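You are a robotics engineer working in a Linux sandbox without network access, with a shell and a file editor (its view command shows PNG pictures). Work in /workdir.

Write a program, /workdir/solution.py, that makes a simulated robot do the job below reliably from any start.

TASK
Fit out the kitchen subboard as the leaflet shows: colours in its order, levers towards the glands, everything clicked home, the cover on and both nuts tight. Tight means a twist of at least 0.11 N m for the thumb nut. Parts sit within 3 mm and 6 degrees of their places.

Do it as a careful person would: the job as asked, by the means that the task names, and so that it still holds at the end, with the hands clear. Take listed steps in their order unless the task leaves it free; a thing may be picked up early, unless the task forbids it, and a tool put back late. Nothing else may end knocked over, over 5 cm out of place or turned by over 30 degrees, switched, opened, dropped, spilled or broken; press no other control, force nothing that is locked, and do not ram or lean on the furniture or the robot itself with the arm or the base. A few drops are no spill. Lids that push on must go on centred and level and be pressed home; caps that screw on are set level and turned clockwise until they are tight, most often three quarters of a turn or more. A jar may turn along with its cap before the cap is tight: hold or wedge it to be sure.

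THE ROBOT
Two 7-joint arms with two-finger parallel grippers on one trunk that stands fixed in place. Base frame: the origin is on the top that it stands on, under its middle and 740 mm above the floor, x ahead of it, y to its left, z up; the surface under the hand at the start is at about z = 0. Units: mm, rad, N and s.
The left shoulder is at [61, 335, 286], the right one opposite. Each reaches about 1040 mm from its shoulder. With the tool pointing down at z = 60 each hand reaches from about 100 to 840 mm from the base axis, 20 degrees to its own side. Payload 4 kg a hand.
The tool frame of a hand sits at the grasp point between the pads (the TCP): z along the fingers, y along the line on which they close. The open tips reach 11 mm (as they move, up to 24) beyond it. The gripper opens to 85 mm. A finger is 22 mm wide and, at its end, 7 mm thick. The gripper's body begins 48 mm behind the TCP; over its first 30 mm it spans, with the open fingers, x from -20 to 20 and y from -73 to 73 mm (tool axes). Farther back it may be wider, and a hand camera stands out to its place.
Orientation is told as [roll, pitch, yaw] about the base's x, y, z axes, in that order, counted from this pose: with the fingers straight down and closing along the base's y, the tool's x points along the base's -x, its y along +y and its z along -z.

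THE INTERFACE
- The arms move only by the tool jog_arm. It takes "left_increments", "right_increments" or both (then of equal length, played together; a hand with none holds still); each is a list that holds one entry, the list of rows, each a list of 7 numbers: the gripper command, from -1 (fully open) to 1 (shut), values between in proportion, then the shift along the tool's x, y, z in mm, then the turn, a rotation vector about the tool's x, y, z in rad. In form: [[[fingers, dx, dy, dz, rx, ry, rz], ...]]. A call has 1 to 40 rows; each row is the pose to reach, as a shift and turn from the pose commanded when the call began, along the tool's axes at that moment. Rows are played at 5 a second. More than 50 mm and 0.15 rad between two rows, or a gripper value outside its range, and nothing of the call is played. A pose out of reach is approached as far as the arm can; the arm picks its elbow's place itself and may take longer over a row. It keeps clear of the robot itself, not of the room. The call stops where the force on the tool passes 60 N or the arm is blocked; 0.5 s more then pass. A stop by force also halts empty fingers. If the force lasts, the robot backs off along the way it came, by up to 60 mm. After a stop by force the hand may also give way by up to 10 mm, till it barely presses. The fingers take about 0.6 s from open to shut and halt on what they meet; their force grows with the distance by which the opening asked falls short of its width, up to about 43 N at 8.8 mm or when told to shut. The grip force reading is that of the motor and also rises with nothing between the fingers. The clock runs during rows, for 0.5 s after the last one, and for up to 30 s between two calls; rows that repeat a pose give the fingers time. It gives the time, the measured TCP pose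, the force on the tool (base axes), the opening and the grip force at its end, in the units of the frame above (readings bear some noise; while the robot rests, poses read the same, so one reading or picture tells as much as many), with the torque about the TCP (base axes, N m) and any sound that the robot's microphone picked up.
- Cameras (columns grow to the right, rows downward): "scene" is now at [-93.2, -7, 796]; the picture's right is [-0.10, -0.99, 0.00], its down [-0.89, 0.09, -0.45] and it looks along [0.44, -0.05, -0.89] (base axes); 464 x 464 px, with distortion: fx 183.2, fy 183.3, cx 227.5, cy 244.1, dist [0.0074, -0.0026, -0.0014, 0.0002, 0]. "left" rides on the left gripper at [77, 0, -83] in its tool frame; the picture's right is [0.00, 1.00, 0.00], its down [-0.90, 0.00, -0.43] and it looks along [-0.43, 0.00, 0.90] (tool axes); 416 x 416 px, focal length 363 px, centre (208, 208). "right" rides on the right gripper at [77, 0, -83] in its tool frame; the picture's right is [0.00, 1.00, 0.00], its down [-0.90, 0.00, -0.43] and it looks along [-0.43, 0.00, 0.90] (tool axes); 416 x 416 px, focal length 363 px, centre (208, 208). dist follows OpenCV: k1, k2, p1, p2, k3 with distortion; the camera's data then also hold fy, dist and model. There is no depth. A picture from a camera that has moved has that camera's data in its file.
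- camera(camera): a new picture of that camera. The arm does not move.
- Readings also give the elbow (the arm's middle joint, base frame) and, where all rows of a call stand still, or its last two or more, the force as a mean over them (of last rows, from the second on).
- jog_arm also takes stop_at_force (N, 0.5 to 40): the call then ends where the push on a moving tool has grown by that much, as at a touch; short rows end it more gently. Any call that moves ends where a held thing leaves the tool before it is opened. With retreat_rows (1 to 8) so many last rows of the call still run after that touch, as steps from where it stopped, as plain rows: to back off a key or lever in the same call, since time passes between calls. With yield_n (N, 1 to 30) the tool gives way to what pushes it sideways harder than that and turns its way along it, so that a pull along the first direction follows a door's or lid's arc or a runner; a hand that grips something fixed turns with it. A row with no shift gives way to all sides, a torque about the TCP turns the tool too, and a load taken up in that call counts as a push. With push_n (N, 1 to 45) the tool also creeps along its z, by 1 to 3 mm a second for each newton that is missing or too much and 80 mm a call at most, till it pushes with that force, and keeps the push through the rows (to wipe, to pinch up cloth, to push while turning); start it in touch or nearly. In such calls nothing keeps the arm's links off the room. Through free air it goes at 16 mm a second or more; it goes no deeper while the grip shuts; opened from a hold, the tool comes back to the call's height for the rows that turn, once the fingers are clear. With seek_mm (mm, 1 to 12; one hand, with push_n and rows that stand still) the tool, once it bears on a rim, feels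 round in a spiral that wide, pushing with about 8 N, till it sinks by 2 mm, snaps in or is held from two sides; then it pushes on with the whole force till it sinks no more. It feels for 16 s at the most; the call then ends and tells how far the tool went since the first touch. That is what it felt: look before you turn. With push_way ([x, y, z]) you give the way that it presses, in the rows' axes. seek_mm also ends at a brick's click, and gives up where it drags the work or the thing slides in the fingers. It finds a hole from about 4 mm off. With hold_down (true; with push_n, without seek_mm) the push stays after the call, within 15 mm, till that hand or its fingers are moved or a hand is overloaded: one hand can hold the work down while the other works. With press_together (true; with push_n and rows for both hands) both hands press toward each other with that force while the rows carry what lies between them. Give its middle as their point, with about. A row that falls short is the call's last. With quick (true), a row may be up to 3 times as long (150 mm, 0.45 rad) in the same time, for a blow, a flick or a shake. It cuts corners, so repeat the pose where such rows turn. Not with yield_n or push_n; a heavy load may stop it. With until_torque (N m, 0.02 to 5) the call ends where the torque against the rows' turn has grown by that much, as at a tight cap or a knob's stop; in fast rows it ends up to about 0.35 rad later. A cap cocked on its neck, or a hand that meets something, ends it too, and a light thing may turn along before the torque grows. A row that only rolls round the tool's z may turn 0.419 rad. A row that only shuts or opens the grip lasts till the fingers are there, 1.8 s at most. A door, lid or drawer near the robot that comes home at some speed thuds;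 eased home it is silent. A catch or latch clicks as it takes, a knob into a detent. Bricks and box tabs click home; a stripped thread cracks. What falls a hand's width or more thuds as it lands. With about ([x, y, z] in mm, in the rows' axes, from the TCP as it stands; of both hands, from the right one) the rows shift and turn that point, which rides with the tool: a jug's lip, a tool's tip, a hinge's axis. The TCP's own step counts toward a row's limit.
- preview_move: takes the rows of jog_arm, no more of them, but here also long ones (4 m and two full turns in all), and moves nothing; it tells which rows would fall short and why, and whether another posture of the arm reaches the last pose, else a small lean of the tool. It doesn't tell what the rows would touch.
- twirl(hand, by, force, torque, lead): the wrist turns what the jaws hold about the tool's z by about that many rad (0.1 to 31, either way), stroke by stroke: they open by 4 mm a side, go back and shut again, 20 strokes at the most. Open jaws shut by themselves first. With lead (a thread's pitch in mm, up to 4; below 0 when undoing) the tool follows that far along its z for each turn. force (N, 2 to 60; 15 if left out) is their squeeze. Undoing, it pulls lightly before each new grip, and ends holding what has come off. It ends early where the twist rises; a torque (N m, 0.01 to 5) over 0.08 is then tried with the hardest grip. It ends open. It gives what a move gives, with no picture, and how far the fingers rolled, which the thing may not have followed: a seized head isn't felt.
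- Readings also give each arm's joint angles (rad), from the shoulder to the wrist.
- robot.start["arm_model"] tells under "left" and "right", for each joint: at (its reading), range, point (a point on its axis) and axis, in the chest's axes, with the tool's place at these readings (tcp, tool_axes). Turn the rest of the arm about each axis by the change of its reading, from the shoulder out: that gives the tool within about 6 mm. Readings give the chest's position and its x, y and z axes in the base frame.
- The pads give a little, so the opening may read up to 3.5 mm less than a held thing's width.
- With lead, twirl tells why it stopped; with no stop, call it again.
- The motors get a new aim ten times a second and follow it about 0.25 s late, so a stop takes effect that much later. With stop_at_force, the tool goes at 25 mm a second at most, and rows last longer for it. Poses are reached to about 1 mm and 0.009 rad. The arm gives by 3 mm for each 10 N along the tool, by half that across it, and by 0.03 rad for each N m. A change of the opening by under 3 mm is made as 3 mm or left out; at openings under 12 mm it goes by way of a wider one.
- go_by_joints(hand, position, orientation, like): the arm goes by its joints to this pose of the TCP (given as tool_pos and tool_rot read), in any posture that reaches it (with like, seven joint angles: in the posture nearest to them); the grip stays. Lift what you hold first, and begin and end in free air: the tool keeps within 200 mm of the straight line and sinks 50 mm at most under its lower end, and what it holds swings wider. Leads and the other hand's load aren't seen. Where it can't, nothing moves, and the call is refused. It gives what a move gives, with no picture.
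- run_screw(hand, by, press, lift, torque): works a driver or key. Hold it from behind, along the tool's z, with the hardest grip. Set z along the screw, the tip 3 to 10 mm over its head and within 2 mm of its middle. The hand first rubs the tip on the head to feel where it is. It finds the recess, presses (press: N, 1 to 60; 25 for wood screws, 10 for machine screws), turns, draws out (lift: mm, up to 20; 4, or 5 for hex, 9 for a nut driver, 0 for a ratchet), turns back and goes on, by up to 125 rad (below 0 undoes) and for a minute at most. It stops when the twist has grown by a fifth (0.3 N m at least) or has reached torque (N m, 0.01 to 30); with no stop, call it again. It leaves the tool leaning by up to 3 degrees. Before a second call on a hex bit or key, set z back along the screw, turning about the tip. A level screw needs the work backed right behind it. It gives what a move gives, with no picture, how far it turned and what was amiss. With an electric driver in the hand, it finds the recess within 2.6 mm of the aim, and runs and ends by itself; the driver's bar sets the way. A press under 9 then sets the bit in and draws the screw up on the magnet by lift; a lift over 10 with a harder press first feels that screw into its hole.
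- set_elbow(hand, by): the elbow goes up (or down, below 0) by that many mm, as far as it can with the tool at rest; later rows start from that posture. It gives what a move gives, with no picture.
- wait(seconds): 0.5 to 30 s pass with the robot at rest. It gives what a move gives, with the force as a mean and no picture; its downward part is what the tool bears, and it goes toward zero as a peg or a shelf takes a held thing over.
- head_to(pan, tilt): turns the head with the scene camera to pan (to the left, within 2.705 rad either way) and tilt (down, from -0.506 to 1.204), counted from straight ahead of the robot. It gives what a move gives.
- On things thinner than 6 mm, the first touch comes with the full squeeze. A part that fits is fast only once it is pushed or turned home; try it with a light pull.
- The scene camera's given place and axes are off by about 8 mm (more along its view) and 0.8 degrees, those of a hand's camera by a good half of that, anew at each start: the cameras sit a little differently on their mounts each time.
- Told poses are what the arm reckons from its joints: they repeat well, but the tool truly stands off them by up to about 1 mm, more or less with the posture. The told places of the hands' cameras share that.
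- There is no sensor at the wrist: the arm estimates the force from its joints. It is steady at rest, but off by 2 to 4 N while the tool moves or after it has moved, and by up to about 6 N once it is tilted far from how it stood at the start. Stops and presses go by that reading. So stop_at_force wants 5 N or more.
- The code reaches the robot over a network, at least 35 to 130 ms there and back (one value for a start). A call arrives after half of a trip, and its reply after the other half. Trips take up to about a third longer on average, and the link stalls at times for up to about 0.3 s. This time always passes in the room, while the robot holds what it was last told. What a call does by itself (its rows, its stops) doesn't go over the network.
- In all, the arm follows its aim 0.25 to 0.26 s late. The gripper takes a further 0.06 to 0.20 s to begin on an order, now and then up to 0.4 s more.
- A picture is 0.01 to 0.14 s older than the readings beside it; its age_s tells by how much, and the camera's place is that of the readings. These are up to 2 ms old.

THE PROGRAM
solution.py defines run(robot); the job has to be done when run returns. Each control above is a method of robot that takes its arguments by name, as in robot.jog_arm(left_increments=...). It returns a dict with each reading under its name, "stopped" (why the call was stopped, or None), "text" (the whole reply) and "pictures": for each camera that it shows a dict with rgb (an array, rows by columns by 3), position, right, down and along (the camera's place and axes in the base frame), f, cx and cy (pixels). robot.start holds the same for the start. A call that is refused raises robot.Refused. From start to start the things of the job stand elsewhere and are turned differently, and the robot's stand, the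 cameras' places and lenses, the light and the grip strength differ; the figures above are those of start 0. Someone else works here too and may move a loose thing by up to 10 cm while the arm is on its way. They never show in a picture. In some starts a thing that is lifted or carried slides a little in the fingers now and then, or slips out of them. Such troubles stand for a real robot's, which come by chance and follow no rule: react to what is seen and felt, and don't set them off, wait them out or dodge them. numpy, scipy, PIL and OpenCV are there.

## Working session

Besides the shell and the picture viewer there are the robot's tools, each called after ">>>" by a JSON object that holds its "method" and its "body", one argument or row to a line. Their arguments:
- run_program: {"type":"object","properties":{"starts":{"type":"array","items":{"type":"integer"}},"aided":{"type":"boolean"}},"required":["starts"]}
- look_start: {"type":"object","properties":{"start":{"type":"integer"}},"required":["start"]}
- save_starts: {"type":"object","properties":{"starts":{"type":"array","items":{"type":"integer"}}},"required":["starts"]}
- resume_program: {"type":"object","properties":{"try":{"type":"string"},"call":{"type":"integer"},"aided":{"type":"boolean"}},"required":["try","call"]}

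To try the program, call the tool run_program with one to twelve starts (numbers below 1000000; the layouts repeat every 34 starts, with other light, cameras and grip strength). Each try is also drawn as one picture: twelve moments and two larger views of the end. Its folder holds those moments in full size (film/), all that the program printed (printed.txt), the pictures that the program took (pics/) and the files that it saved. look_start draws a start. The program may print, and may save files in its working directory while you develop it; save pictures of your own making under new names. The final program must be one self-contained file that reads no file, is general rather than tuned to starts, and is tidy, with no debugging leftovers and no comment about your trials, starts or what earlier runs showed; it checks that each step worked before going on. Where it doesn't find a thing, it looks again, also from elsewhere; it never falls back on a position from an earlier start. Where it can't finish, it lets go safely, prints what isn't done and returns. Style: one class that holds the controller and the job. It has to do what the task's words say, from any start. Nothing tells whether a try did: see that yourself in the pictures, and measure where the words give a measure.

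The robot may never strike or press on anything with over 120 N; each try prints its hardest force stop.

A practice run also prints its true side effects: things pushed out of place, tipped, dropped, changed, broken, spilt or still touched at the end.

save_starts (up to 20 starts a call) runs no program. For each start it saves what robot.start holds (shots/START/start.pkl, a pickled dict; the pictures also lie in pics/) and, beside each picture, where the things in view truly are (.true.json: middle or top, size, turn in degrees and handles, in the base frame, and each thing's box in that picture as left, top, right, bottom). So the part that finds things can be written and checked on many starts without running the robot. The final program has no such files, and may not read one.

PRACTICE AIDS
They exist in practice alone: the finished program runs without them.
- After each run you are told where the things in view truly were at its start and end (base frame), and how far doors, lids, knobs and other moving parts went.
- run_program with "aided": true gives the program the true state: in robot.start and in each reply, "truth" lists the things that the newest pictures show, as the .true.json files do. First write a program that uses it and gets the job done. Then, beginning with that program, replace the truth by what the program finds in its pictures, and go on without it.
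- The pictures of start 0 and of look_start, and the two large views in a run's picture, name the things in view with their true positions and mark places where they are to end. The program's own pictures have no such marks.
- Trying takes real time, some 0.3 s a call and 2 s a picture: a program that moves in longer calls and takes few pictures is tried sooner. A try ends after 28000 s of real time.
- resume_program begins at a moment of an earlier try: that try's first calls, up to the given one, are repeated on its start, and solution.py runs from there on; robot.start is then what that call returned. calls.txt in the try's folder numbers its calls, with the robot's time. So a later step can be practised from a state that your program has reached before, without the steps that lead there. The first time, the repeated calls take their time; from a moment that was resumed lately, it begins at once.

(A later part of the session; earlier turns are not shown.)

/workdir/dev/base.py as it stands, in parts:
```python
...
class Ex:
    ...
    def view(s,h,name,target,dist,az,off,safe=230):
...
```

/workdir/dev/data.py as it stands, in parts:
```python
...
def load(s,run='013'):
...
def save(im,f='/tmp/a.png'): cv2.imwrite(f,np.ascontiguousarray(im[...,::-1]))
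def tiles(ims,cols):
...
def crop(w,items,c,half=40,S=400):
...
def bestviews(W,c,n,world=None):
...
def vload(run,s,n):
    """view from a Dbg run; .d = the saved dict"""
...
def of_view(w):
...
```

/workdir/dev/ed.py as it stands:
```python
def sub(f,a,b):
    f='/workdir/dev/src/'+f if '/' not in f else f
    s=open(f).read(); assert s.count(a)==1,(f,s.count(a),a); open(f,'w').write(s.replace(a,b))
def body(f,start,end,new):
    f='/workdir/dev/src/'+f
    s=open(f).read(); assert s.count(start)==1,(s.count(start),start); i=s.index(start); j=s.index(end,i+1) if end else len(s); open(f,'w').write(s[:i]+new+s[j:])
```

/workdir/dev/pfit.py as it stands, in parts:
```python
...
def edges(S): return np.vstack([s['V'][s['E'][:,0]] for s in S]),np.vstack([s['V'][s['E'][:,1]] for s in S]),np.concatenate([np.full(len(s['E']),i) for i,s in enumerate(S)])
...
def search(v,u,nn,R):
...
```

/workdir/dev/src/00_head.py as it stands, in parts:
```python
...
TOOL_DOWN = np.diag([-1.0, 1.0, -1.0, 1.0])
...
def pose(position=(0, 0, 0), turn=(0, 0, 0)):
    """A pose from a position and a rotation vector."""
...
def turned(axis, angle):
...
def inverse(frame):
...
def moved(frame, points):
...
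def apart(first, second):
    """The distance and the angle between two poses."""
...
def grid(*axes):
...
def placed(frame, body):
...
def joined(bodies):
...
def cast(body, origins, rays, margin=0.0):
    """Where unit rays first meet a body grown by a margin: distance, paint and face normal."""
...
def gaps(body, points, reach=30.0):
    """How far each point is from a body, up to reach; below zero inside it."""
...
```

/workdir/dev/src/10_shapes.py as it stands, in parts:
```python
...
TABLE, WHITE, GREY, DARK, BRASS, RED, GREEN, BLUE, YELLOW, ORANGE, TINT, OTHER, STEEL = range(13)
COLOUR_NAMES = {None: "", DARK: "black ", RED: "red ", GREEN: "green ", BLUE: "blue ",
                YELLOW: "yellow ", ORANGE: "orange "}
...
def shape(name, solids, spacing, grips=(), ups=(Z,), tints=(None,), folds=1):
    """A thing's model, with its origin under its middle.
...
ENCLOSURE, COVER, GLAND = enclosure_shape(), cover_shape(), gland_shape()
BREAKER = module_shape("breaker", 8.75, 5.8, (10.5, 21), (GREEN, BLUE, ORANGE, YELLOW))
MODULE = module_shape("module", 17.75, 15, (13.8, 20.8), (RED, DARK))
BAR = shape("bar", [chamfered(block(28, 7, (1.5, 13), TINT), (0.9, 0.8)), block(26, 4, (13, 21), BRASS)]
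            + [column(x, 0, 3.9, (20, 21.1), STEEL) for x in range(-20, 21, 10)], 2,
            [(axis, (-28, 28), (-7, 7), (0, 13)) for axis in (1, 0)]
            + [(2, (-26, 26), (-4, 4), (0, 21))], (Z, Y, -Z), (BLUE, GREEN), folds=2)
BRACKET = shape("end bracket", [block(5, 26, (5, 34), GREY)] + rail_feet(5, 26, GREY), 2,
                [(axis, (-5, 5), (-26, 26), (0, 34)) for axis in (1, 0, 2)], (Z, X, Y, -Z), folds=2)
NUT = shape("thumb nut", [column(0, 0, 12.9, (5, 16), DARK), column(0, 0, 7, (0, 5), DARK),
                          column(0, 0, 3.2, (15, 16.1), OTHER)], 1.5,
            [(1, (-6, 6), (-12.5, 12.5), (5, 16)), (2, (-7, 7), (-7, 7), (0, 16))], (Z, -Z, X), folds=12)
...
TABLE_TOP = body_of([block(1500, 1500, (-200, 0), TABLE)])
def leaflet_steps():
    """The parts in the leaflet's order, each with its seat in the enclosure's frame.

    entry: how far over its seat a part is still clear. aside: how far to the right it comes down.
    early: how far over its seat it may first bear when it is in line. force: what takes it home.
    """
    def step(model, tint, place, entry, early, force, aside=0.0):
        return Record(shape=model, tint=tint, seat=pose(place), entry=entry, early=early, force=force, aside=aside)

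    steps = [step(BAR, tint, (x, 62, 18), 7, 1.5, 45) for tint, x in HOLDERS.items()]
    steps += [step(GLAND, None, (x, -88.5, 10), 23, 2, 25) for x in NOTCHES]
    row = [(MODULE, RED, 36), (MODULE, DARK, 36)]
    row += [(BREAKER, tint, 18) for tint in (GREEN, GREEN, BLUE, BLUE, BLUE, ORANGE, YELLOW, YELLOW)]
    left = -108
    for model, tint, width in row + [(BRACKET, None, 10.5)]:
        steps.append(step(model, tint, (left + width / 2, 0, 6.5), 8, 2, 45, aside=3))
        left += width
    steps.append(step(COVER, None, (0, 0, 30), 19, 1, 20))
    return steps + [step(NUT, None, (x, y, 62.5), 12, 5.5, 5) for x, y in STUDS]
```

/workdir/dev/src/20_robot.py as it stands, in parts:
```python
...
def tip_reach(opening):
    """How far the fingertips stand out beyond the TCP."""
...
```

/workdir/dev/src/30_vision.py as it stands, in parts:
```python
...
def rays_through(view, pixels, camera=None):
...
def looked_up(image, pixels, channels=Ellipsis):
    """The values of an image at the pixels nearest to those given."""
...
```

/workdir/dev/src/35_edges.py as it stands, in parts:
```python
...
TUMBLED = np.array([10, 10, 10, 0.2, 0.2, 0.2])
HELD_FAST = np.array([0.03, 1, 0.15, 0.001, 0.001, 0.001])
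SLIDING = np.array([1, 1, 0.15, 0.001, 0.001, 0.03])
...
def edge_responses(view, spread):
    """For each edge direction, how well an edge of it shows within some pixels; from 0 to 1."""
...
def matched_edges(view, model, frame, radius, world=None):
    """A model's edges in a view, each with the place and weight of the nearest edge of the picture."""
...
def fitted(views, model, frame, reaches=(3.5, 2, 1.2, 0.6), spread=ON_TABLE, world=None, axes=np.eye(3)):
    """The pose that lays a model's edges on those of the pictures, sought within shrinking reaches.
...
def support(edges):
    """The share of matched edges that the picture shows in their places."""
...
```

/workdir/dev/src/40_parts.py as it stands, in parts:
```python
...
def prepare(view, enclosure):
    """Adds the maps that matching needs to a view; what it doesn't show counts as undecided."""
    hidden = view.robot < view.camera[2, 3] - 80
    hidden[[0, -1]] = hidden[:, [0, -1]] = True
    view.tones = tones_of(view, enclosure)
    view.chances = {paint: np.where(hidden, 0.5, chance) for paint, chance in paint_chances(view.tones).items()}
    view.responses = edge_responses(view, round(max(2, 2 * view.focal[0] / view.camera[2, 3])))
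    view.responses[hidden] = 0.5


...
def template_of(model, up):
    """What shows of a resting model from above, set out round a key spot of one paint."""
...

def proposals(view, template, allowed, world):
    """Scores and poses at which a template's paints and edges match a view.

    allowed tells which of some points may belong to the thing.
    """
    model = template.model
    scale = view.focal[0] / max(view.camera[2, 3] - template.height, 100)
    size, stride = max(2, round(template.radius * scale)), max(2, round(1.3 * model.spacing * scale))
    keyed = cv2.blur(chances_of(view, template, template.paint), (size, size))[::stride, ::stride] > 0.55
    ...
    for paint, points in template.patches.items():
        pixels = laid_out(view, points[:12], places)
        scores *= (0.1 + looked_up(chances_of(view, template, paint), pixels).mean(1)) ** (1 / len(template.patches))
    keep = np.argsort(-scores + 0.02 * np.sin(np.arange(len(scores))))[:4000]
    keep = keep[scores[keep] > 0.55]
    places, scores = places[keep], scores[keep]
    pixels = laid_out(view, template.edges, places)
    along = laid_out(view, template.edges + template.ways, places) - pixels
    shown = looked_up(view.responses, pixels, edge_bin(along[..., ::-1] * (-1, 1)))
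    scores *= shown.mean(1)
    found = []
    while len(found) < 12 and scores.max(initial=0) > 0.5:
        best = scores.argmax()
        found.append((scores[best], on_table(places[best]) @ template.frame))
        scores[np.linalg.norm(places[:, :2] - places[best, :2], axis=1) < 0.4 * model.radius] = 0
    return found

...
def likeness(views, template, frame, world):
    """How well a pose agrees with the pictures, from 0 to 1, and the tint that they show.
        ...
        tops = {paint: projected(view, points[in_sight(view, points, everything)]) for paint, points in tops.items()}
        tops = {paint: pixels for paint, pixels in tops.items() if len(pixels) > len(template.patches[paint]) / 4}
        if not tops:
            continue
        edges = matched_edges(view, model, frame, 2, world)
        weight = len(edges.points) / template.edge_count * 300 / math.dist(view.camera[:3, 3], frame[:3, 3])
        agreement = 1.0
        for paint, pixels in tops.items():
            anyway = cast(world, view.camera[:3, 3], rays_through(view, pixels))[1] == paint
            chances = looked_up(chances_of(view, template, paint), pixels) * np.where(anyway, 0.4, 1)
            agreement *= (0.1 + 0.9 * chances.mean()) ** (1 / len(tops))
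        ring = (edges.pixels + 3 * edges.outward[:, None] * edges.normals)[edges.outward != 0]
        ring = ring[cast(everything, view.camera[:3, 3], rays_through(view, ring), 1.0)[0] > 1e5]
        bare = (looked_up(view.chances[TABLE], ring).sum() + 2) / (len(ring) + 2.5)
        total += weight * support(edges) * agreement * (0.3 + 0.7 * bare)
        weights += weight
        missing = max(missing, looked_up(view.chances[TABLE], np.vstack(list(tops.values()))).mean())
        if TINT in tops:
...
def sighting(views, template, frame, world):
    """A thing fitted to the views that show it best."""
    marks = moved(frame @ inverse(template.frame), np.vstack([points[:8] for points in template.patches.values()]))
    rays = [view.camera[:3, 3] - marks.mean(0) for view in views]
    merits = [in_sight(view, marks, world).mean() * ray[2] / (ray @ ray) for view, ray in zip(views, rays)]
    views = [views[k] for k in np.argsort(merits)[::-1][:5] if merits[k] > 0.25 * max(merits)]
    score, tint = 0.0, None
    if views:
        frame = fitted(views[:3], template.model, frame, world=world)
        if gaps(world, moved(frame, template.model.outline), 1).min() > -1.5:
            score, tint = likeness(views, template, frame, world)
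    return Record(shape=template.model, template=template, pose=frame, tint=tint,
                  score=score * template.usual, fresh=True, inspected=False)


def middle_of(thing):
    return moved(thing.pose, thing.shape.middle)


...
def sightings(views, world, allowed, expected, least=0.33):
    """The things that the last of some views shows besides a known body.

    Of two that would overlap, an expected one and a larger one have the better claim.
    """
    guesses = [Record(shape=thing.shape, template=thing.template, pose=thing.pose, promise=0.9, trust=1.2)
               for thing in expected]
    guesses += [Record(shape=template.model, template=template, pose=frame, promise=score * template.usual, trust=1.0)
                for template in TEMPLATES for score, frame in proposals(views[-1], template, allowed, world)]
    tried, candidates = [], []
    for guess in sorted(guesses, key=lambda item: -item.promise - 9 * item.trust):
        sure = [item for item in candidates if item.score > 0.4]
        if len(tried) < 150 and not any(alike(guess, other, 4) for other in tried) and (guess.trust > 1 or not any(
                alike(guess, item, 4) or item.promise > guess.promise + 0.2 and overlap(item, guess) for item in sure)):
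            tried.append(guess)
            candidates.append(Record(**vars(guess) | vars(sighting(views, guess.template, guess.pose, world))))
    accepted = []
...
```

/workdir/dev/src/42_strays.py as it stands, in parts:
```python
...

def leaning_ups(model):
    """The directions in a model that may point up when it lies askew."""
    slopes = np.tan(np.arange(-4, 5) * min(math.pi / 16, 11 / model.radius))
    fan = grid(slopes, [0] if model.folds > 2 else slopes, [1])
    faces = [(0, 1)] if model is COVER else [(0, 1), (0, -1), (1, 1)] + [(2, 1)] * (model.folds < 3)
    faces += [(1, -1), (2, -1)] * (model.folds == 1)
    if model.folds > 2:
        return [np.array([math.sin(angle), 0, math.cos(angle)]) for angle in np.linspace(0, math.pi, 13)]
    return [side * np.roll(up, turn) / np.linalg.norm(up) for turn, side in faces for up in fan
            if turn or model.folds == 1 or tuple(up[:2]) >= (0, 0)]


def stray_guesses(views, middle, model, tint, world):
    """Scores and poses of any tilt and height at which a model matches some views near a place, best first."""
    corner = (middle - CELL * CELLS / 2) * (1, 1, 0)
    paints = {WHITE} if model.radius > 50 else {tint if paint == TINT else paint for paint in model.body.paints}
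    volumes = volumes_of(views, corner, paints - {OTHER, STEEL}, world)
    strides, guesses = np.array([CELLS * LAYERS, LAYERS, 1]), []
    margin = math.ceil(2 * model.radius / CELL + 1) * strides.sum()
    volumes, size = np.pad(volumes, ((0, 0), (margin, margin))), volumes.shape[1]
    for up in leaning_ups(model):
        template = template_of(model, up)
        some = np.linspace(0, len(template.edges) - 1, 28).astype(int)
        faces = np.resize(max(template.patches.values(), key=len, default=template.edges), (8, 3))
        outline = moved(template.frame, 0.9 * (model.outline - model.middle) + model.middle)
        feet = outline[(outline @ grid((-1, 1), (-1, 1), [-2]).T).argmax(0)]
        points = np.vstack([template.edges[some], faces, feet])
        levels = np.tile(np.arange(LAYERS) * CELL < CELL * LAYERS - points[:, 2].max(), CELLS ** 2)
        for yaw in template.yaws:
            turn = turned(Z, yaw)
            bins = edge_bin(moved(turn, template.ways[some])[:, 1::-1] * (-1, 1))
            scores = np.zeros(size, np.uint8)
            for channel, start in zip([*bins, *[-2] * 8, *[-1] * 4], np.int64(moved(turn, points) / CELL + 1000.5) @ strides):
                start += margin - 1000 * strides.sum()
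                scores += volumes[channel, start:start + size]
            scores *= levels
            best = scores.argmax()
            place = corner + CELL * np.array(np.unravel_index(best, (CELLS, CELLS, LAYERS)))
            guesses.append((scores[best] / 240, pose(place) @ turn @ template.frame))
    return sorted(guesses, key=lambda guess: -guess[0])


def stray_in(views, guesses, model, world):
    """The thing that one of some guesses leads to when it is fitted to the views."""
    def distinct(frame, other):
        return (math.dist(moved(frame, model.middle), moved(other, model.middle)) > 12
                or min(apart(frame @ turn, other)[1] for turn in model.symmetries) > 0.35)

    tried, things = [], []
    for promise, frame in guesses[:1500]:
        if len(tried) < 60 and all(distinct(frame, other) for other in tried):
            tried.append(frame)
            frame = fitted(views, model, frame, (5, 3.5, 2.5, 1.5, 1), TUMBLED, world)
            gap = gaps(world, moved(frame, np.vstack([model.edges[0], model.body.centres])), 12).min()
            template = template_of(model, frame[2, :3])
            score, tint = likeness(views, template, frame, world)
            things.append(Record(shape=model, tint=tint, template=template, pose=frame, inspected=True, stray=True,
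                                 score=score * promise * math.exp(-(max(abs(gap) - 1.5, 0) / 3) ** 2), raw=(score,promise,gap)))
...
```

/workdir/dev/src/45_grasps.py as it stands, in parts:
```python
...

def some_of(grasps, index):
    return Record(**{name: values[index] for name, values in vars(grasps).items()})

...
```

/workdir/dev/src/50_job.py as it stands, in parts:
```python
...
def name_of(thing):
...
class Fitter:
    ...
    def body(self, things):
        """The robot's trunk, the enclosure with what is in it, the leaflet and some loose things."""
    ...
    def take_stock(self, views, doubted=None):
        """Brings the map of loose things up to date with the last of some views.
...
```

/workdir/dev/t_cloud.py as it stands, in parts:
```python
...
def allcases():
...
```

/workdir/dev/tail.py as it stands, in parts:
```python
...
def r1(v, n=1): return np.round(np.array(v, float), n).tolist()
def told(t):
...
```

```bash
cd /workdir; grep -h -B1 -A0 "heard=" runs/016_start3/log.txt | grep heard | sed -e 's/\.0\b//g' | cut -c1-170 | head -24; grep -A40 "step 19" runs/016_start3/log.txt | grep -A1 twi | cut -c1-260
```

```text
   93 t290 l jog 21r [0, 0, 0] {'push_n': 45} -> [388.6, 41, 45.4] F [-8, 6, 43] w 14.1 heard=snap
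   133 t391 r jog 21r [0, 0, 0] {'push_n': 45} -> [389, -41.8, 46.7] F [-9, -7, 46] w 14.1 heard=snap
   273 t712 r jog 21r [0, 0, 0] {'push_n': 45} -> [327.8, 89.9, 75] F [-6, -13, 42] w 35.5 heard=snap
   302 t780 l jog 21r [0, 0, 0] {'push_n': 45} -> [327.1, 23.8, 76.4] F [-6, 2, 43] w 44.8 heard=snap
   321 t827 l jog 21r [0, 0, 0] {'push_n': 45} -> [326.9, 22.5, 79.7] F [-7, 10, 45] w 44.8 heard=snap
   346 t877 r jog 21r [0, 0, 0] {'push_n': 45} -> [327.3, 4.2, 80] F [-8, -10, 42] w 44.8 heard=snap
   368 t923 r jog 21r [0, 0, 0] {'push_n': 45} -> [327.1, -15.5, 79.5] F [-8, -11, 43] w 44.8 heard=snap
   390 t964 r jog 21r [0, 0, 0] {'push_n': 45} -> [327.1, -33.8, 79.6] F [-8, -11, 46] w 44.8 heard=snap
   412 t1004 r jog 21r [0, 0, 0] {'push_n': 45} -> [327.1, -51.6, 80] F [-6, -9, 44] w 44.8 heard=snap
   435 t1045 r jog 21r [0, 0, 0] {'push_n': 45} -> [327.4, -69.6, 79.9] F [-7, -8, 42] w 45.1 heard=snap
   459 t1096 l jog 21r [0, 0, 0] {'push_n': 45} -> [326.7, -84.5, 78.7] F [-8, 13, 44] w 44.8 heard=snap
   487 t1150 r jog 21r [0, 0, 0] {'push_n': 45} -> [327.2, -107.7, 78.6] F [-8, -5, 44] w 44.8 heard=snap
   562 t1352 l jog 21r [0, 0, 0] {'push_n': 45} -> [326.8, -124.4, 35.5] F [-7, 8, 45] w 52 heard=snap
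   647 t1779 l twi  {'by': 31, 'force': 15, 'torque': 0.3, 'lead': 1.0} -> [391.4, -116.6, 92.9] F [1.0, -1.0, 1.0] w 38.7 fingers rolled=16.232
      ] | right_elbow: [53.9, -304.1, 705.9] | chest position: [0.0, -0.2, 285.8] | chest axes: [[1.0, 0.0, 0.0], [0.0, 1.0, 0.0], [0.0, 0.0, 1.0]] | head pan, tilt: [0.024, 1.087] | fingers rolled: 16.232 | strokes: 6
   648 t1839 l twi  {'by': 31, 'force': 15, 'torque': 0.3, 'lead': 1.0} -> [391.3, -117.0, 90.2] F [2.0, 0.0, 0.0] w 37.6 fingers rolled=12.566
      ] | right_elbow: [53.9, -304.1, 705.9] | chest position: [0.0, -0.2, 285.8] | chest axes: [[1.0, 0.0, 0.0], [0.0, 1.0, 0.0], [0.0, 0.0, 1.0]] | head pan, tilt: [0.024, 1.087] | fingers rolled: 12.566 | strokes: 5
   649 t1891 l twi  {'by': 31, 'force': 15, 'torque': 0.3, 'lead': 1.0} -> [391.9, -116.6, 89.0] F [0.0, -0.0, 0.0] w 37.6 stopped=the twist at the wrist rose to the torque asked for fingers rolled=8.762
      0.2, 285.8] | chest axes: [[1.0, 0.0, 0.0], [0.0, 1.0, 0.0], [0.0, 0.0, 1.0]] | head pan, tilt: [0.024, 1.087] | fingers rolled: 8.762 | strokes: 5 | stopped: the twist at the wrist rose to the torque asked for
   650 t1902 l twi  {'by': 31, 'force': 15, 'torque': 0.3, 'lead': 1.0} -> [392.2, -116.1, 89.0] F [-0.0, 0.0, 0.0] w 38.7 stopped=the twist at the wrist rose to the torque asked for fingers rolled=0.017
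      0.2, 285.8] | chest axes: [[1.0, 0.0, 0.0], [0.0, 1.0, 0.0], [0.0, 0.0, 1.0]] | head pan, tilt: [0.024, 1.087] | fingers rolled: 0.017 | strokes: 2 | stopped: the twist at the wrist rose to the torque asked for
   651 t1904 l jog 2r [0.0, 0.0, 0.0]  -> [392.2, -116.1, 89.0] F [-0.0, 0.0, 0.0] w 31.7
```

```bash
cd /workdir/dev; export OMP_NUM_THREADS=1; cat > t_flat.py <<'E'
from t_cloud import *
C=allcases()
for k in map(int,sys.argv[1:]):
    c=C[k]; V=[vload(c.run,c.s,n) for n in c.ns]; f=of_view(V[0]); p=pickle.load(open(f'keep/p{k}.pk','rb')); before=list(f.loose); t0=time.time()
    for n in range(len(V)): f.take_stock(V[:n+1])
    new=[t for t in f.loose if not any(o.shape is t.shape and math.dist(middle_of(o),middle_of(t))<15 for o in before)]
    lost=[o for o in before if not any(o.shape is t.shape and math.dist(middle_of(o),middle_of(t))<15 for t in f.loose)]
    world=joined([f.body([t for t in f.loose if not any(t is n for n in new)]),TABLE_TOP]); E=inverse(c.enc)
    print(k,c.name,np.int32(moved(E@p,c.model.middle)),'like %.2f'%likeness(V,template_of(c.model,p[2,:3]),p,world)[0],'%.0fs'%(time.time()-t0),'NEW',[(name_of(t),np.int32(moved(E,middle_of(t))).tolist(),r1(t.pose[2,:3],0),round(float(t.score),2)) for t in new],'LOST',[name_of(o) for o in lost],flush=True)
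E
(python3 t_flat.py 0 1 2 3 4 5 6 7 8 9 10 > /tmp/o1 2>&1 &  python3 t_flat.py 11 12 13 14 15 16 17 18 19 20 > /tmp/o2 2>&1; wait); cat /tmp/o1 /tmp/o2
```

```text
0 blue bar [72 32 13] like 0.53 9s NEW [] LOST []
1 gland [ 36 -44   8] like 0.47 6s NEW [] LOST []
2 end bracket [123 -49  16] like 0.21 8s NEW [] LOST []
3 thumb nut [-157 -146   11] like 0.46 10s NEW [] LOST []
4 green breaker [-108 -154    8] like 0.56 10s NEW [] LOST []
5 green bar [60  3 18] like 0.65 10s NEW [] LOST []
6 thumb nut [-151 -114   11] like 0.44 12s NEW [('gland', [-90, -193, 9], [0.0, 0.0, 1.0], 0.7), ('thumb nut', [-151, -114, 12], [1.0, -0.0, -0.0], 0.43)] LOST []
7 red module [  7 -47  25] like 0.55 9s NEW [('thumb nut', [-150, -113, 12], [1.0, -0.0, -0.0], 0.41)] LOST []
8 end bracket [21 80 32] like 0.30 12s NEW [] LOST []
9 gland [ -12 -103   11] like 0.34 17s NEW [('gland', [-12, -104, 9], [-0.0, 0.0, 1.0], 0.37)] LOST []
10 cover [ 0  4 66] like 0.49 18s NEW [] LOST []
11 green bar [ 71 -42  11] like 0.65 9s NEW [('end bracket', [58, 96, 16], [0.0, -0.0, 1.0], 0.47)] LOST []
12 blue breaker [ 41 -44  29] like 0.49 11s NEW [] LOST []
13 end bracket [-11 -50  21] like 0.27 12s NEW [] LOST []
14 thumb nut [-92 -67  11] like 0.48 14s NEW [('end bracket', [11, 100, 16], [0.0, -0.0, 1.0], 0.37)] LOST []
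15 blue bar [-78 131   6] like 0.65 11s NEW [('blue bar', [-78, 131, 7], [0.0, 1.0, 0.0], 0.73)] LOST []
16 gland [-66 -98   9] like 0.69 11s NEW [('blue bar', [-78, 131, 7], [-0.0, 1.0, 0.0], 0.69), ('gland', [-67, -97, 9], [0.0, 0.0, 1.0], 0.48)] LOST []
17 green breaker [-10 -68  50] like 0.41 13s NEW [('gland', [-66, -99, 9], [0.0, -0.0, 1.0], 0.59)] LOST []
18 green bar [-76  54  28] like 0.28 14s NEW [] LOST []
19 end bracket [-19  63  25] like 0.24 14s NEW [] LOST []
20 blue breaker [  42 -133   20] like 0.51 20s NEW [] LOST []
```

```bash
cd /workdir/dev; export OMP_NUM_THREADS=1; cat > t_x.py <<'E'
from t_cloud import *
C=allcases(); ims=[]
for k,at in ((3,None),(4,None),(11,(58,96,16)),(14,(11,100,16))):
    c=C[k]; V=[vload(c.run,c.s,n) for n in c.ns]; f=of_view(V[0]); p=pickle.load(open(f'keep/p{k}.pk','rb'))
    for n in range(len(V)): f.take_stock(V[:n+1])
    m=moved(p,c.model.middle) if at is None else moved(c.enc,at)
    near=[t for t in f.loose if math.dist(middle_of(t),m)<80]; print(k,r1(m),[told(t) for t in near])
    for w in bestviews(V,m,2): ims.append(crop(w,[(t.shape,t.pose) for t in near],m,70,300))
save(tiles(ims,4))
E
python3 t_x.py
```

```text
3 [180.2, 57.2, 12.3] ['yellow breaker@[156.0, 84.4, 38.1] yaw-101 up[-0.0, -0.0, 1.0] s0.60']
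4 [171.7, 8.7, 8.6] ['orange breaker@[138.6, -31.8, 38.0] yaw-89 up[-0.0, -0.0, 1.0] s0.58']
11 [422.9, 142.3, 16.2] ['end bracket@[423.3, 141.4, 17.0] yaw171 up[0.0, -0.0, 1.0] s0.47']
14 [426.8, 189.3, 16.2] ['end bracket@[427.5, 188.8, 17.0] yaw170 up[0.0, -0.0, 1.0] s0.37']
```

View /tmp/a.png

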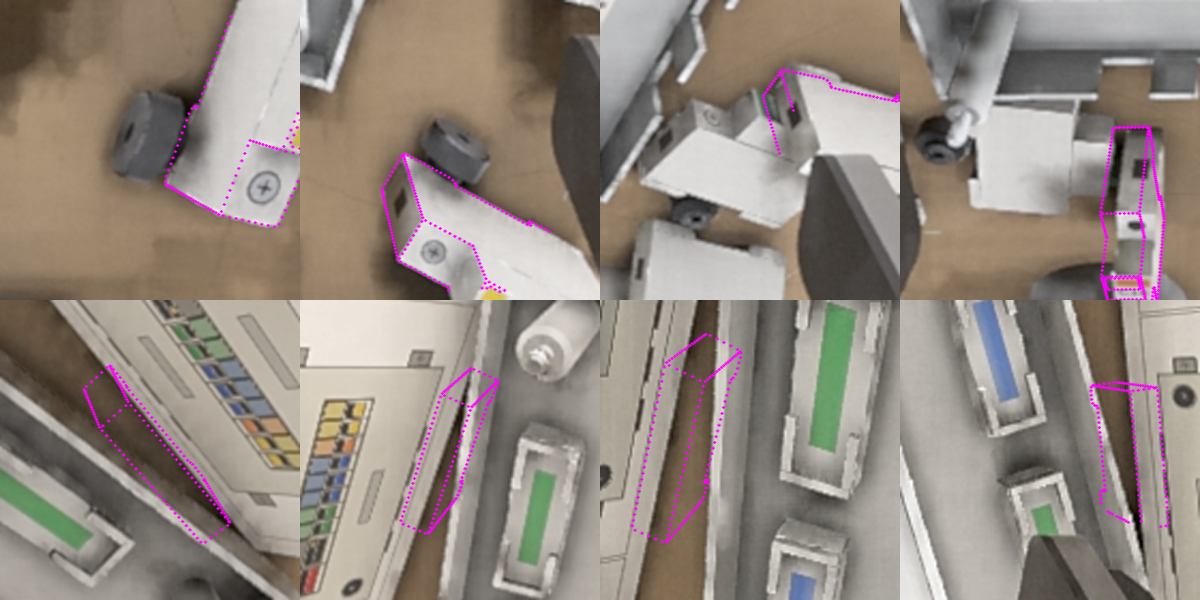

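```bash
cd /workdir/dev; export OMP_NUM_THREADS=1; cat > t_ver.py <<'E'
from data import *
import re
def pics(run,s):
    L=open(f'/workdir/runs/{run:03d}_start{s}/log.txt').read().split('ATTEMPT')[1:]
    for a in L:
        if 'SEAT' in a and 'TROUBLE' not in a and 'DROP' not in a:
            k=int(re.search(r'step (\d+)',a)[1]); n=int(re.findall(r'(\d+) picture',a)[-1]); yield k,n
S=leaflet_steps()
run=int(sys.argv[1])
for s in map(int,sys.argv[2:]):
  for k,n in pics(run,s):
    w=vload(run,s,n); f=of_view(w); prepare(w,f.enclosure.pose); st=S[k]; fr=f.enclosure.pose@st.seat; T=template_of(st.shape,Z)
    world=f.body(f.loose); out=[]
    def test(fr,T,world):
        g=fitted([w],T.model,fr,(2.5,1.5,1,.6),np.array([1,1,1,.02,.02,.02]),world); e=matched_edges(w,T.model,g,2,world); l,t=likeness([w],T,g,world)
        return f'{r1((inverse(fr)@g)[:3,3])} {math.degrees(apart(fr,g)[1]):.1f} sup {support(e):.2f}/{len(e.points)} l {l:.2f} {COLOUR_NAMES[t][:3]}'
    nx=S[min(k+1,19)]
    print(s,k,name_of(st)[:9],test(fr,T,world),'| rev',test(fr@turned(Z,math.pi),T,world)[-22:] if st.shape.folds==1 else '','| next',test(f.enclosure.pose@nx.seat,template_of(nx.shape,Z),joined([world,placed(fr,st.shape.body)]))[-22:])
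E
python3 t_ver.py 16 3 2
```

```text
3 0 blue bar [-0.6, -0.2, -0.2] 0.2 sup 0.88/196 l 0.66 blu | rev  | next 2 sup 0.28/121 l 0.06 
3 1 green bar [-0.2, -0.2, 0.2] 0.2 sup 0.85/197 l 0.64 gre | rev  | next 0.0 sup 0.00/0 l 0.00 
3 2 gland [-0.6, 0.2, -0.5] 0.4 sup 0.84/99 l 0.70  | rev  | next .1 sup 0.26/99 l 0.13 
3 3 gland [-0.7, 0.3, -0.3] 0.4 sup 0.79/100 l 0.69  | rev  | next .1 sup 0.20/92 l 0.11 
3 4 gland [0.0, -0.5, -0.1] 0.4 sup 0.69/72 l 0.58  | rev  | next .1 sup 0.20/66 l 0.08 
3 5 gland [-0.7, -0.5, 0.5] 0.3 sup 0.69/83 l 0.59  | rev  | next .2 sup 0.01/92 l 0.00 
3 6 red modul [-0.1, -0.2, -0.7] 0.4 sup 0.69/304 l 0.51 red | rev up 0.50/339 l 0.25 red | next up 0.34/326 l 0.10 bla
3 7 black mod [-0.6, 0.0, -0.1] 0.7 sup 0.78/398 l 0.47 bla | rev up 0.60/446 l 0.17 bla | next 8 sup 0.24/207 l 0.05 
3 8 green bre [-1.5, -0.2, -0.6] 0.3 sup 0.68/323 l 0.41 gre | rev up 0.53/323 l 0.13 gre | next 2 sup 0.15/325 l 0.02 
3 9 green bre [-0.8, 0.1, -0.3] 0.4 sup 0.71/323 l 0.42 gre | rev up 0.56/327 l 0.14 gre | next 3 sup 0.19/320 l 0.03 
3 10 blue brea [-0.3, 0.6, -0.4] 0.8 sup 0.62/208 l 0.43 blu | rev up 0.41/210 l 0.12 blu | next 2 sup 0.28/194 l 0.04 
3 11 blue brea [-0.3, 0.1, -0.2] 0.5 sup 0.67/200 l 0.46 blu | rev up 0.45/209 l 0.12 blu | next 9 sup 0.28/198 l 0.04 
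3 12 blue brea [-0.3, -0.4, -0.2] 0.5 sup 0.65/206 l 0.44 blu | rev up 0.44/212 l 0.13 blu | next 5 sup 0.28/193 l 0.05 
3 13 orange br [-1.0, 0.0, 0.1] 0.9 sup 0.66/213 l 0.46 ora | rev up 0.42/206 l 0.12 ora | next 0 sup 0.29/204 l 0.05 
3 14 yellow br [-1.4, 0.2, -1.1] 0.4 sup 0.68/323 l 0.40 yel | rev up 0.51/327 l 0.12 yel | next 3 sup 0.13/322 l 0.02 
3 15 yellow br [-0.5, -0.0, 0.3] 0.4 sup 0.69/325 l 0.41 yel | rev up 0.52/325 l 0.13 yel | next 0 sup 0.20/124 l 0.12 
3 16 end brack [-1.8, 0.1, -0.9] 1.2 sup 0.60/124 l 0.46  | rev  | next 3 sup 0.21/238 l 0.05 
3 17 cover [-0.6, 1.2, -0.3] 1.2 sup 0.84/201 l 0.51  | rev  | next 0.0 sup 0.00/0 l 0.00 
3 18 thumb nut [-0.3, -0.4, -1.2] 0.8 sup 0.61/120 l 0.43  | rev  | next 0.0 sup 0.00/0 l 0.00 
3 19 thumb nut [-0.4, -0.3, -1.8] 0.6 sup 0.46/120 l 0.36  | rev  | next .8 sup 0.49/96 l 0.18 
2 0 blue bar [-0.8, 0.5, 0.5] 0.4 sup 0.82/227 l 0.62 blu | rev  | next 3 sup 0.32/109 l 0.08 
2 1 green bar [-0.5, 0.6, 0.4] 0.3 sup 0.84/197 l 0.63 gre | rev  | next 0.0 sup 0.00/0 l 0.00 
2 2 gland [-0.2, 0.2, 0.1] 0.3 sup 0.64/84 l 0.52  | rev  | next .3 sup 0.17/66 l 0.06 
2 3 gland [0.1, -0.1, -0.0] 0.6 sup 0.71/101 l 0.59  | rev  | next .1 sup 0.19/66 l 0.07 
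2 4 gland [0.2, 0.2, -0.3] 0.4 sup 0.72/102 l 0.65  | rev  | next .2 sup 0.16/98 l 0.08 
2 5 gland [-0.1, 0.2, 0.2] 0.3 sup 0.72/102 l 0.64  | rev  | next .3 sup 0.01/72 l 0.00 
2 6 red modul [-1.0, -0.1, -0.5] 0.4 sup 0.68/306 l 0.50 red | rev up 0.56/341 l 0.27 red | next up 0.25/317 l 0.07 bla
2 7 black mod [-1.3, 0.3, -0.5] 0.3 sup 0.65/406 l 0.33 bla | rev up 0.46/420 l 0.11 bla | next 1 sup 0.12/271 l 0.02 
2 8 green bre [-1.3, 0.3, -0.7] 0.6 sup 0.63/322 l 0.37 gre | rev up 0.49/326 l 0.11 gre | next 8 sup 0.14/321 l 0.02 
2 9 green bre [-1.4, 0.6, -0.7] 0.7 sup 0.63/323 l 0.38 gre | rev up 0.49/327 l 0.11 gre | next 9 sup 0.13/325 l 0.02 
2 10 blue brea [-1.4, 0.4, -0.5] 0.6 sup 0.63/322 l 0.37 blu | rev up 0.48/326 l 0.11 blu | next 9 sup 0.12/321 l 0.02 
2 11 blue brea [-1.3, 0.5, -0.3] 1.1 sup 0.58/323 l 0.35 blu | rev up 0.46/327 l 0.11 blu | next 7 sup 0.10/321 l 0.01 
2 12 blue brea [-0.2, 0.1, -0.4] 0.5 sup 0.62/200 l 0.43 blu | rev up 0.39/196 l 0.12 blu | next 3 sup 0.23/193 l 0.04 
2 13 orange br [-0.1, 0.5, -0.5] 0.5 sup 0.64/199 l 0.42 ora | rev up 0.40/205 l 0.11 ora | next 7 sup 0.25/195 l 0.06 
2 14 yellow br [-0.3, 0.3, -0.3] 0.5 sup 0.69/200 l 0.48 yel | rev up 0.43/204 l 0.14 yel | next 8 sup 0.31/194 l 0.06 
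2 15 yellow br [-0.0, 0.3, -0.4] 0.3 sup 0.68/205 l 0.48 yel | rev up 0.45/202 l 0.14 yel | next 0.0 sup 0.00/0 l 0.00 
```

```bash
cd /workdir/dev; cp -r src src_bak1; cat > e1.py <<'E'
from ed import *
# ---- strays
body('42_strays.py','def leaning_ups','def stray_guesses','''def leaning_ups(model):
    """The directions in a model that may point up when it lies askew."""
    if model is NUT:
        return [np.array([math.sin(angle), 0, math.cos(angle)]) for angle in np.linspace(0, math.pi, 13)]
    slopes = np.tan(np.arange(-4, 5) * min(math.pi / 16, 11 / model.radius))
    faces = [(0, 1)] if model is COVER else [(0, 1), (0, -1), (1, 1), (2, 1)]
    faces += [(1, -1), (2, -1)] * (model.folds == 1)
    return [side * np.roll(up, turn) / np.linalg.norm(up) for turn, side in faces for up in grid(slopes, slopes, [1])
            if turn or model.folds == 1 or tuple(up[:2]) >= (0, 0)]


''')
body('42_strays.py','def stray_in',None,'''def strays_in(views, middle, part, world):
    """The poses of any tilt and height in which a part may lie near a place, the likeliest first."""
    model, tried, things = part.shape, [], []

    def distinct(frame, other):
        return (math.dist(moved(frame, model.middle), moved(other, model.middle)) > 12
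                or min(apart(frame @ turn, other)[1] for turn in model.symmetries) > 0.35)

    for promise, frame in stray_guesses(views, middle, model, part.tint, world)[:1500]:
        if len(tried) < 60 and all(distinct(frame, other) for other in tried):
            tried.append(frame)
            frame = fitted(views, model, frame, (5, 3.5, 2.5, 1.5, 1), TUMBLED, world)
            gap = gaps(world, moved(frame, np.vstack([model.edges[0], model.body.centres])), 12).min()
            template = template_of(model, frame[2, :3])
            score, tint = likeness(views, template, frame, world)
            score *= promise * math.exp(-(max(abs(gap) - 1.5, 0) / 3) ** 2) * (1 if tint in (None, part.tint) else 0.6)
            things.append(Record(shape=model, tint=part.tint, template=template, pose=frame, score=score,
                                 inspected=score > 0.25, stray=True))
    return sorted(things, key=lambda thing: -thing.score)


''')
# ---- parts
sub('40_parts.py','''    view.responses = edge_responses(view, round(max(2, 2 * view.focal[0] / view.camera[2, 3])))
    view.responses[hidden] = 0.5
''','''    view.hidden = hidden
''')
sub('40_parts.py','def proposals(view, template, allowed, world):','def proposals(view, responses, template, allowed, world):')
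sub('40_parts.py','looked_up(view.responses, pixels','looked_up(responses, pixels')
sub('40_parts.py','''    guesses = [Record(shape=thing.shape, template=thing.template, pose=thing.pose, promise=0.9, trust=1.2)
               for thing in expected]
''','''    view = views[-1]
    responses = edge_responses(view, round(max(2, 2 * view.focal[0] / view.camera[2, 3])))
    responses[view.hidden] = 0.5
    guesses = [Record(shape=thing.shape, template=thing.template, pose=thing.pose, promise=0.9, trust=1.2)
               for thing in expected]
''')
sub('40_parts.py','proposals(views[-1], template, allowed, world)','proposals(view, responses, template, allowed, world)')
sub('40_parts.py','fresh=True, inspected=False)','fresh=True, inspected=False, stray=False)')
sub('40_parts.py','''            anyway = cast(world, view.camera[:3, 3], rays_through(view, pixels))[1] == paint
''','''            behind = cast(world, view.camera[:3, 3], rays_through(view, pixels))[1]
            anyway = (behind == paint) | (behind == WHITE) & (paint == GREY)
''')
sub('40_parts.py','''def middle_of(thing):''','''def sits_right(views, part, world):
    """Whether pictures show a part in its pose, the right way round and in its colour."""
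    model, template, scores = part.shape, template_of(part.shape, Z), []
    for turn in (0, math.pi):
        start = part.pose @ turned(Z, turn)
        frame = fitted(views, model, start, (2.5, 1.5, 1, 0.6), SEATED, world)
        (score, tint), (distance, angle) = likeness(views, template, frame, world), apart(frame, start)
        scores.append(score * (distance < 3.5 and angle < 0.1 and tint in (None, part.tint)))
    return scores[0] > 0.25 and (model.folds > 1 or scores[0] > scores[1])


def middle_of(thing):''')
sub('35_edges.py','HELD_FAST = ','SEATED = np.array([1, 1, 1, 0.02, 0.02, 0.02])\nHELD_FAST = ')
# ---- grasps
sub('45_grasps.py','''def some_of(grasps, index):''','''def rough_grasps(thing):
    """Ways to pinch a thing across its corners, just as it lies. It will turn in the fingers."""
    model, rows = thing.shape, []
    points = grid(*(np.linspace(low, high, 11) for low, high in zip(model.low, model.high)))
    points = np.vstack([points[gaps(model.body, points, 1) < 0.1], model.outline])
    offsets, depths = grid(np.linspace(-1, 1, 9) * min(model.radius, 36), (5, 8, 12, 18)).T
    for lean_x, lean_y, yaw in grid((-0.4, -0.2, 0, 0.2, 0.4), (-0.4, 0, 0.4), np.arange(24) * math.tau / 24):
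        frame = inverse(thing.pose) @ pose(middle_of(thing), yaw * Z) @ pose(turn=(lean_x, lean_y, 0)) @ TOOL_DOWN
        across, closing, along = moved(inverse(frame), points).T
        under = abs(across - offsets[:, None]) < 11
        ends = np.where(under, along, 1000).min(1) + depths
        highs, lows, upper_highs, upper_lows = (
            np.where(under & (along < ends[:, None] - back), side * closing, -1000).max(1)
            for back in (0, 3) for side in (1, -1))
        widths, wedges = highs + lows, highs + lows - upper_highs - upper_lows
        costs = 5 * wedges + 0.4 * abs(offsets) + 60 / depths + 0.2 * widths + 20 * (1 - abs(frame[:3, 1]).max())
        for k in np.nonzero((widths > 7) & (widths < 68) & (wedges < 3))[0]:
            place = (offsets[k], (highs[k] - lows[k]) / 2, ends[k] - tip_reach(0.7 * widths[k]))
            rows.append((frame @ pose(place), math.ceil(widths[k]), costs[k]))
    return Record(**dict(zip(("poses", "widths", "costs"), map(np.array, zip(*rows)))))


def some_of(grasps, index):''')
sub('10_shapes.py','''force: what takes it home.
    """
    def step(model, tint, place, entry, early, force, aside=0.0):
        return Record(shape=model, tint=tint, seat=pose(place), entry=entry, early=early, force=force, aside=aside)
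''','''force: what takes it home.
    """
    def step(model, tint, place, entry, early, force, aside=0.0):
        return Record(shape=model, tint=tint, seat=pose(place), entry=entry, early=early, force=force, aside=aside,
                      clicks=model in (BAR, MODULE, BREAKER, BRACKET))
''')
E
python3 e1.py; grep -n "model in\|shape in" src/*.py
```

```text
src/10_shapes.py:114:                      clicks=model in (BAR, MODULE, BREAKER, BRACKET))
src/40_parts.py:89:TEMPLATES = [template_of(model, up) for model in KINDS for up in model.ups]
src/45_grasps.py:38:GRASPS = {model.name: grasps_of(model) for model in KINDS}
```

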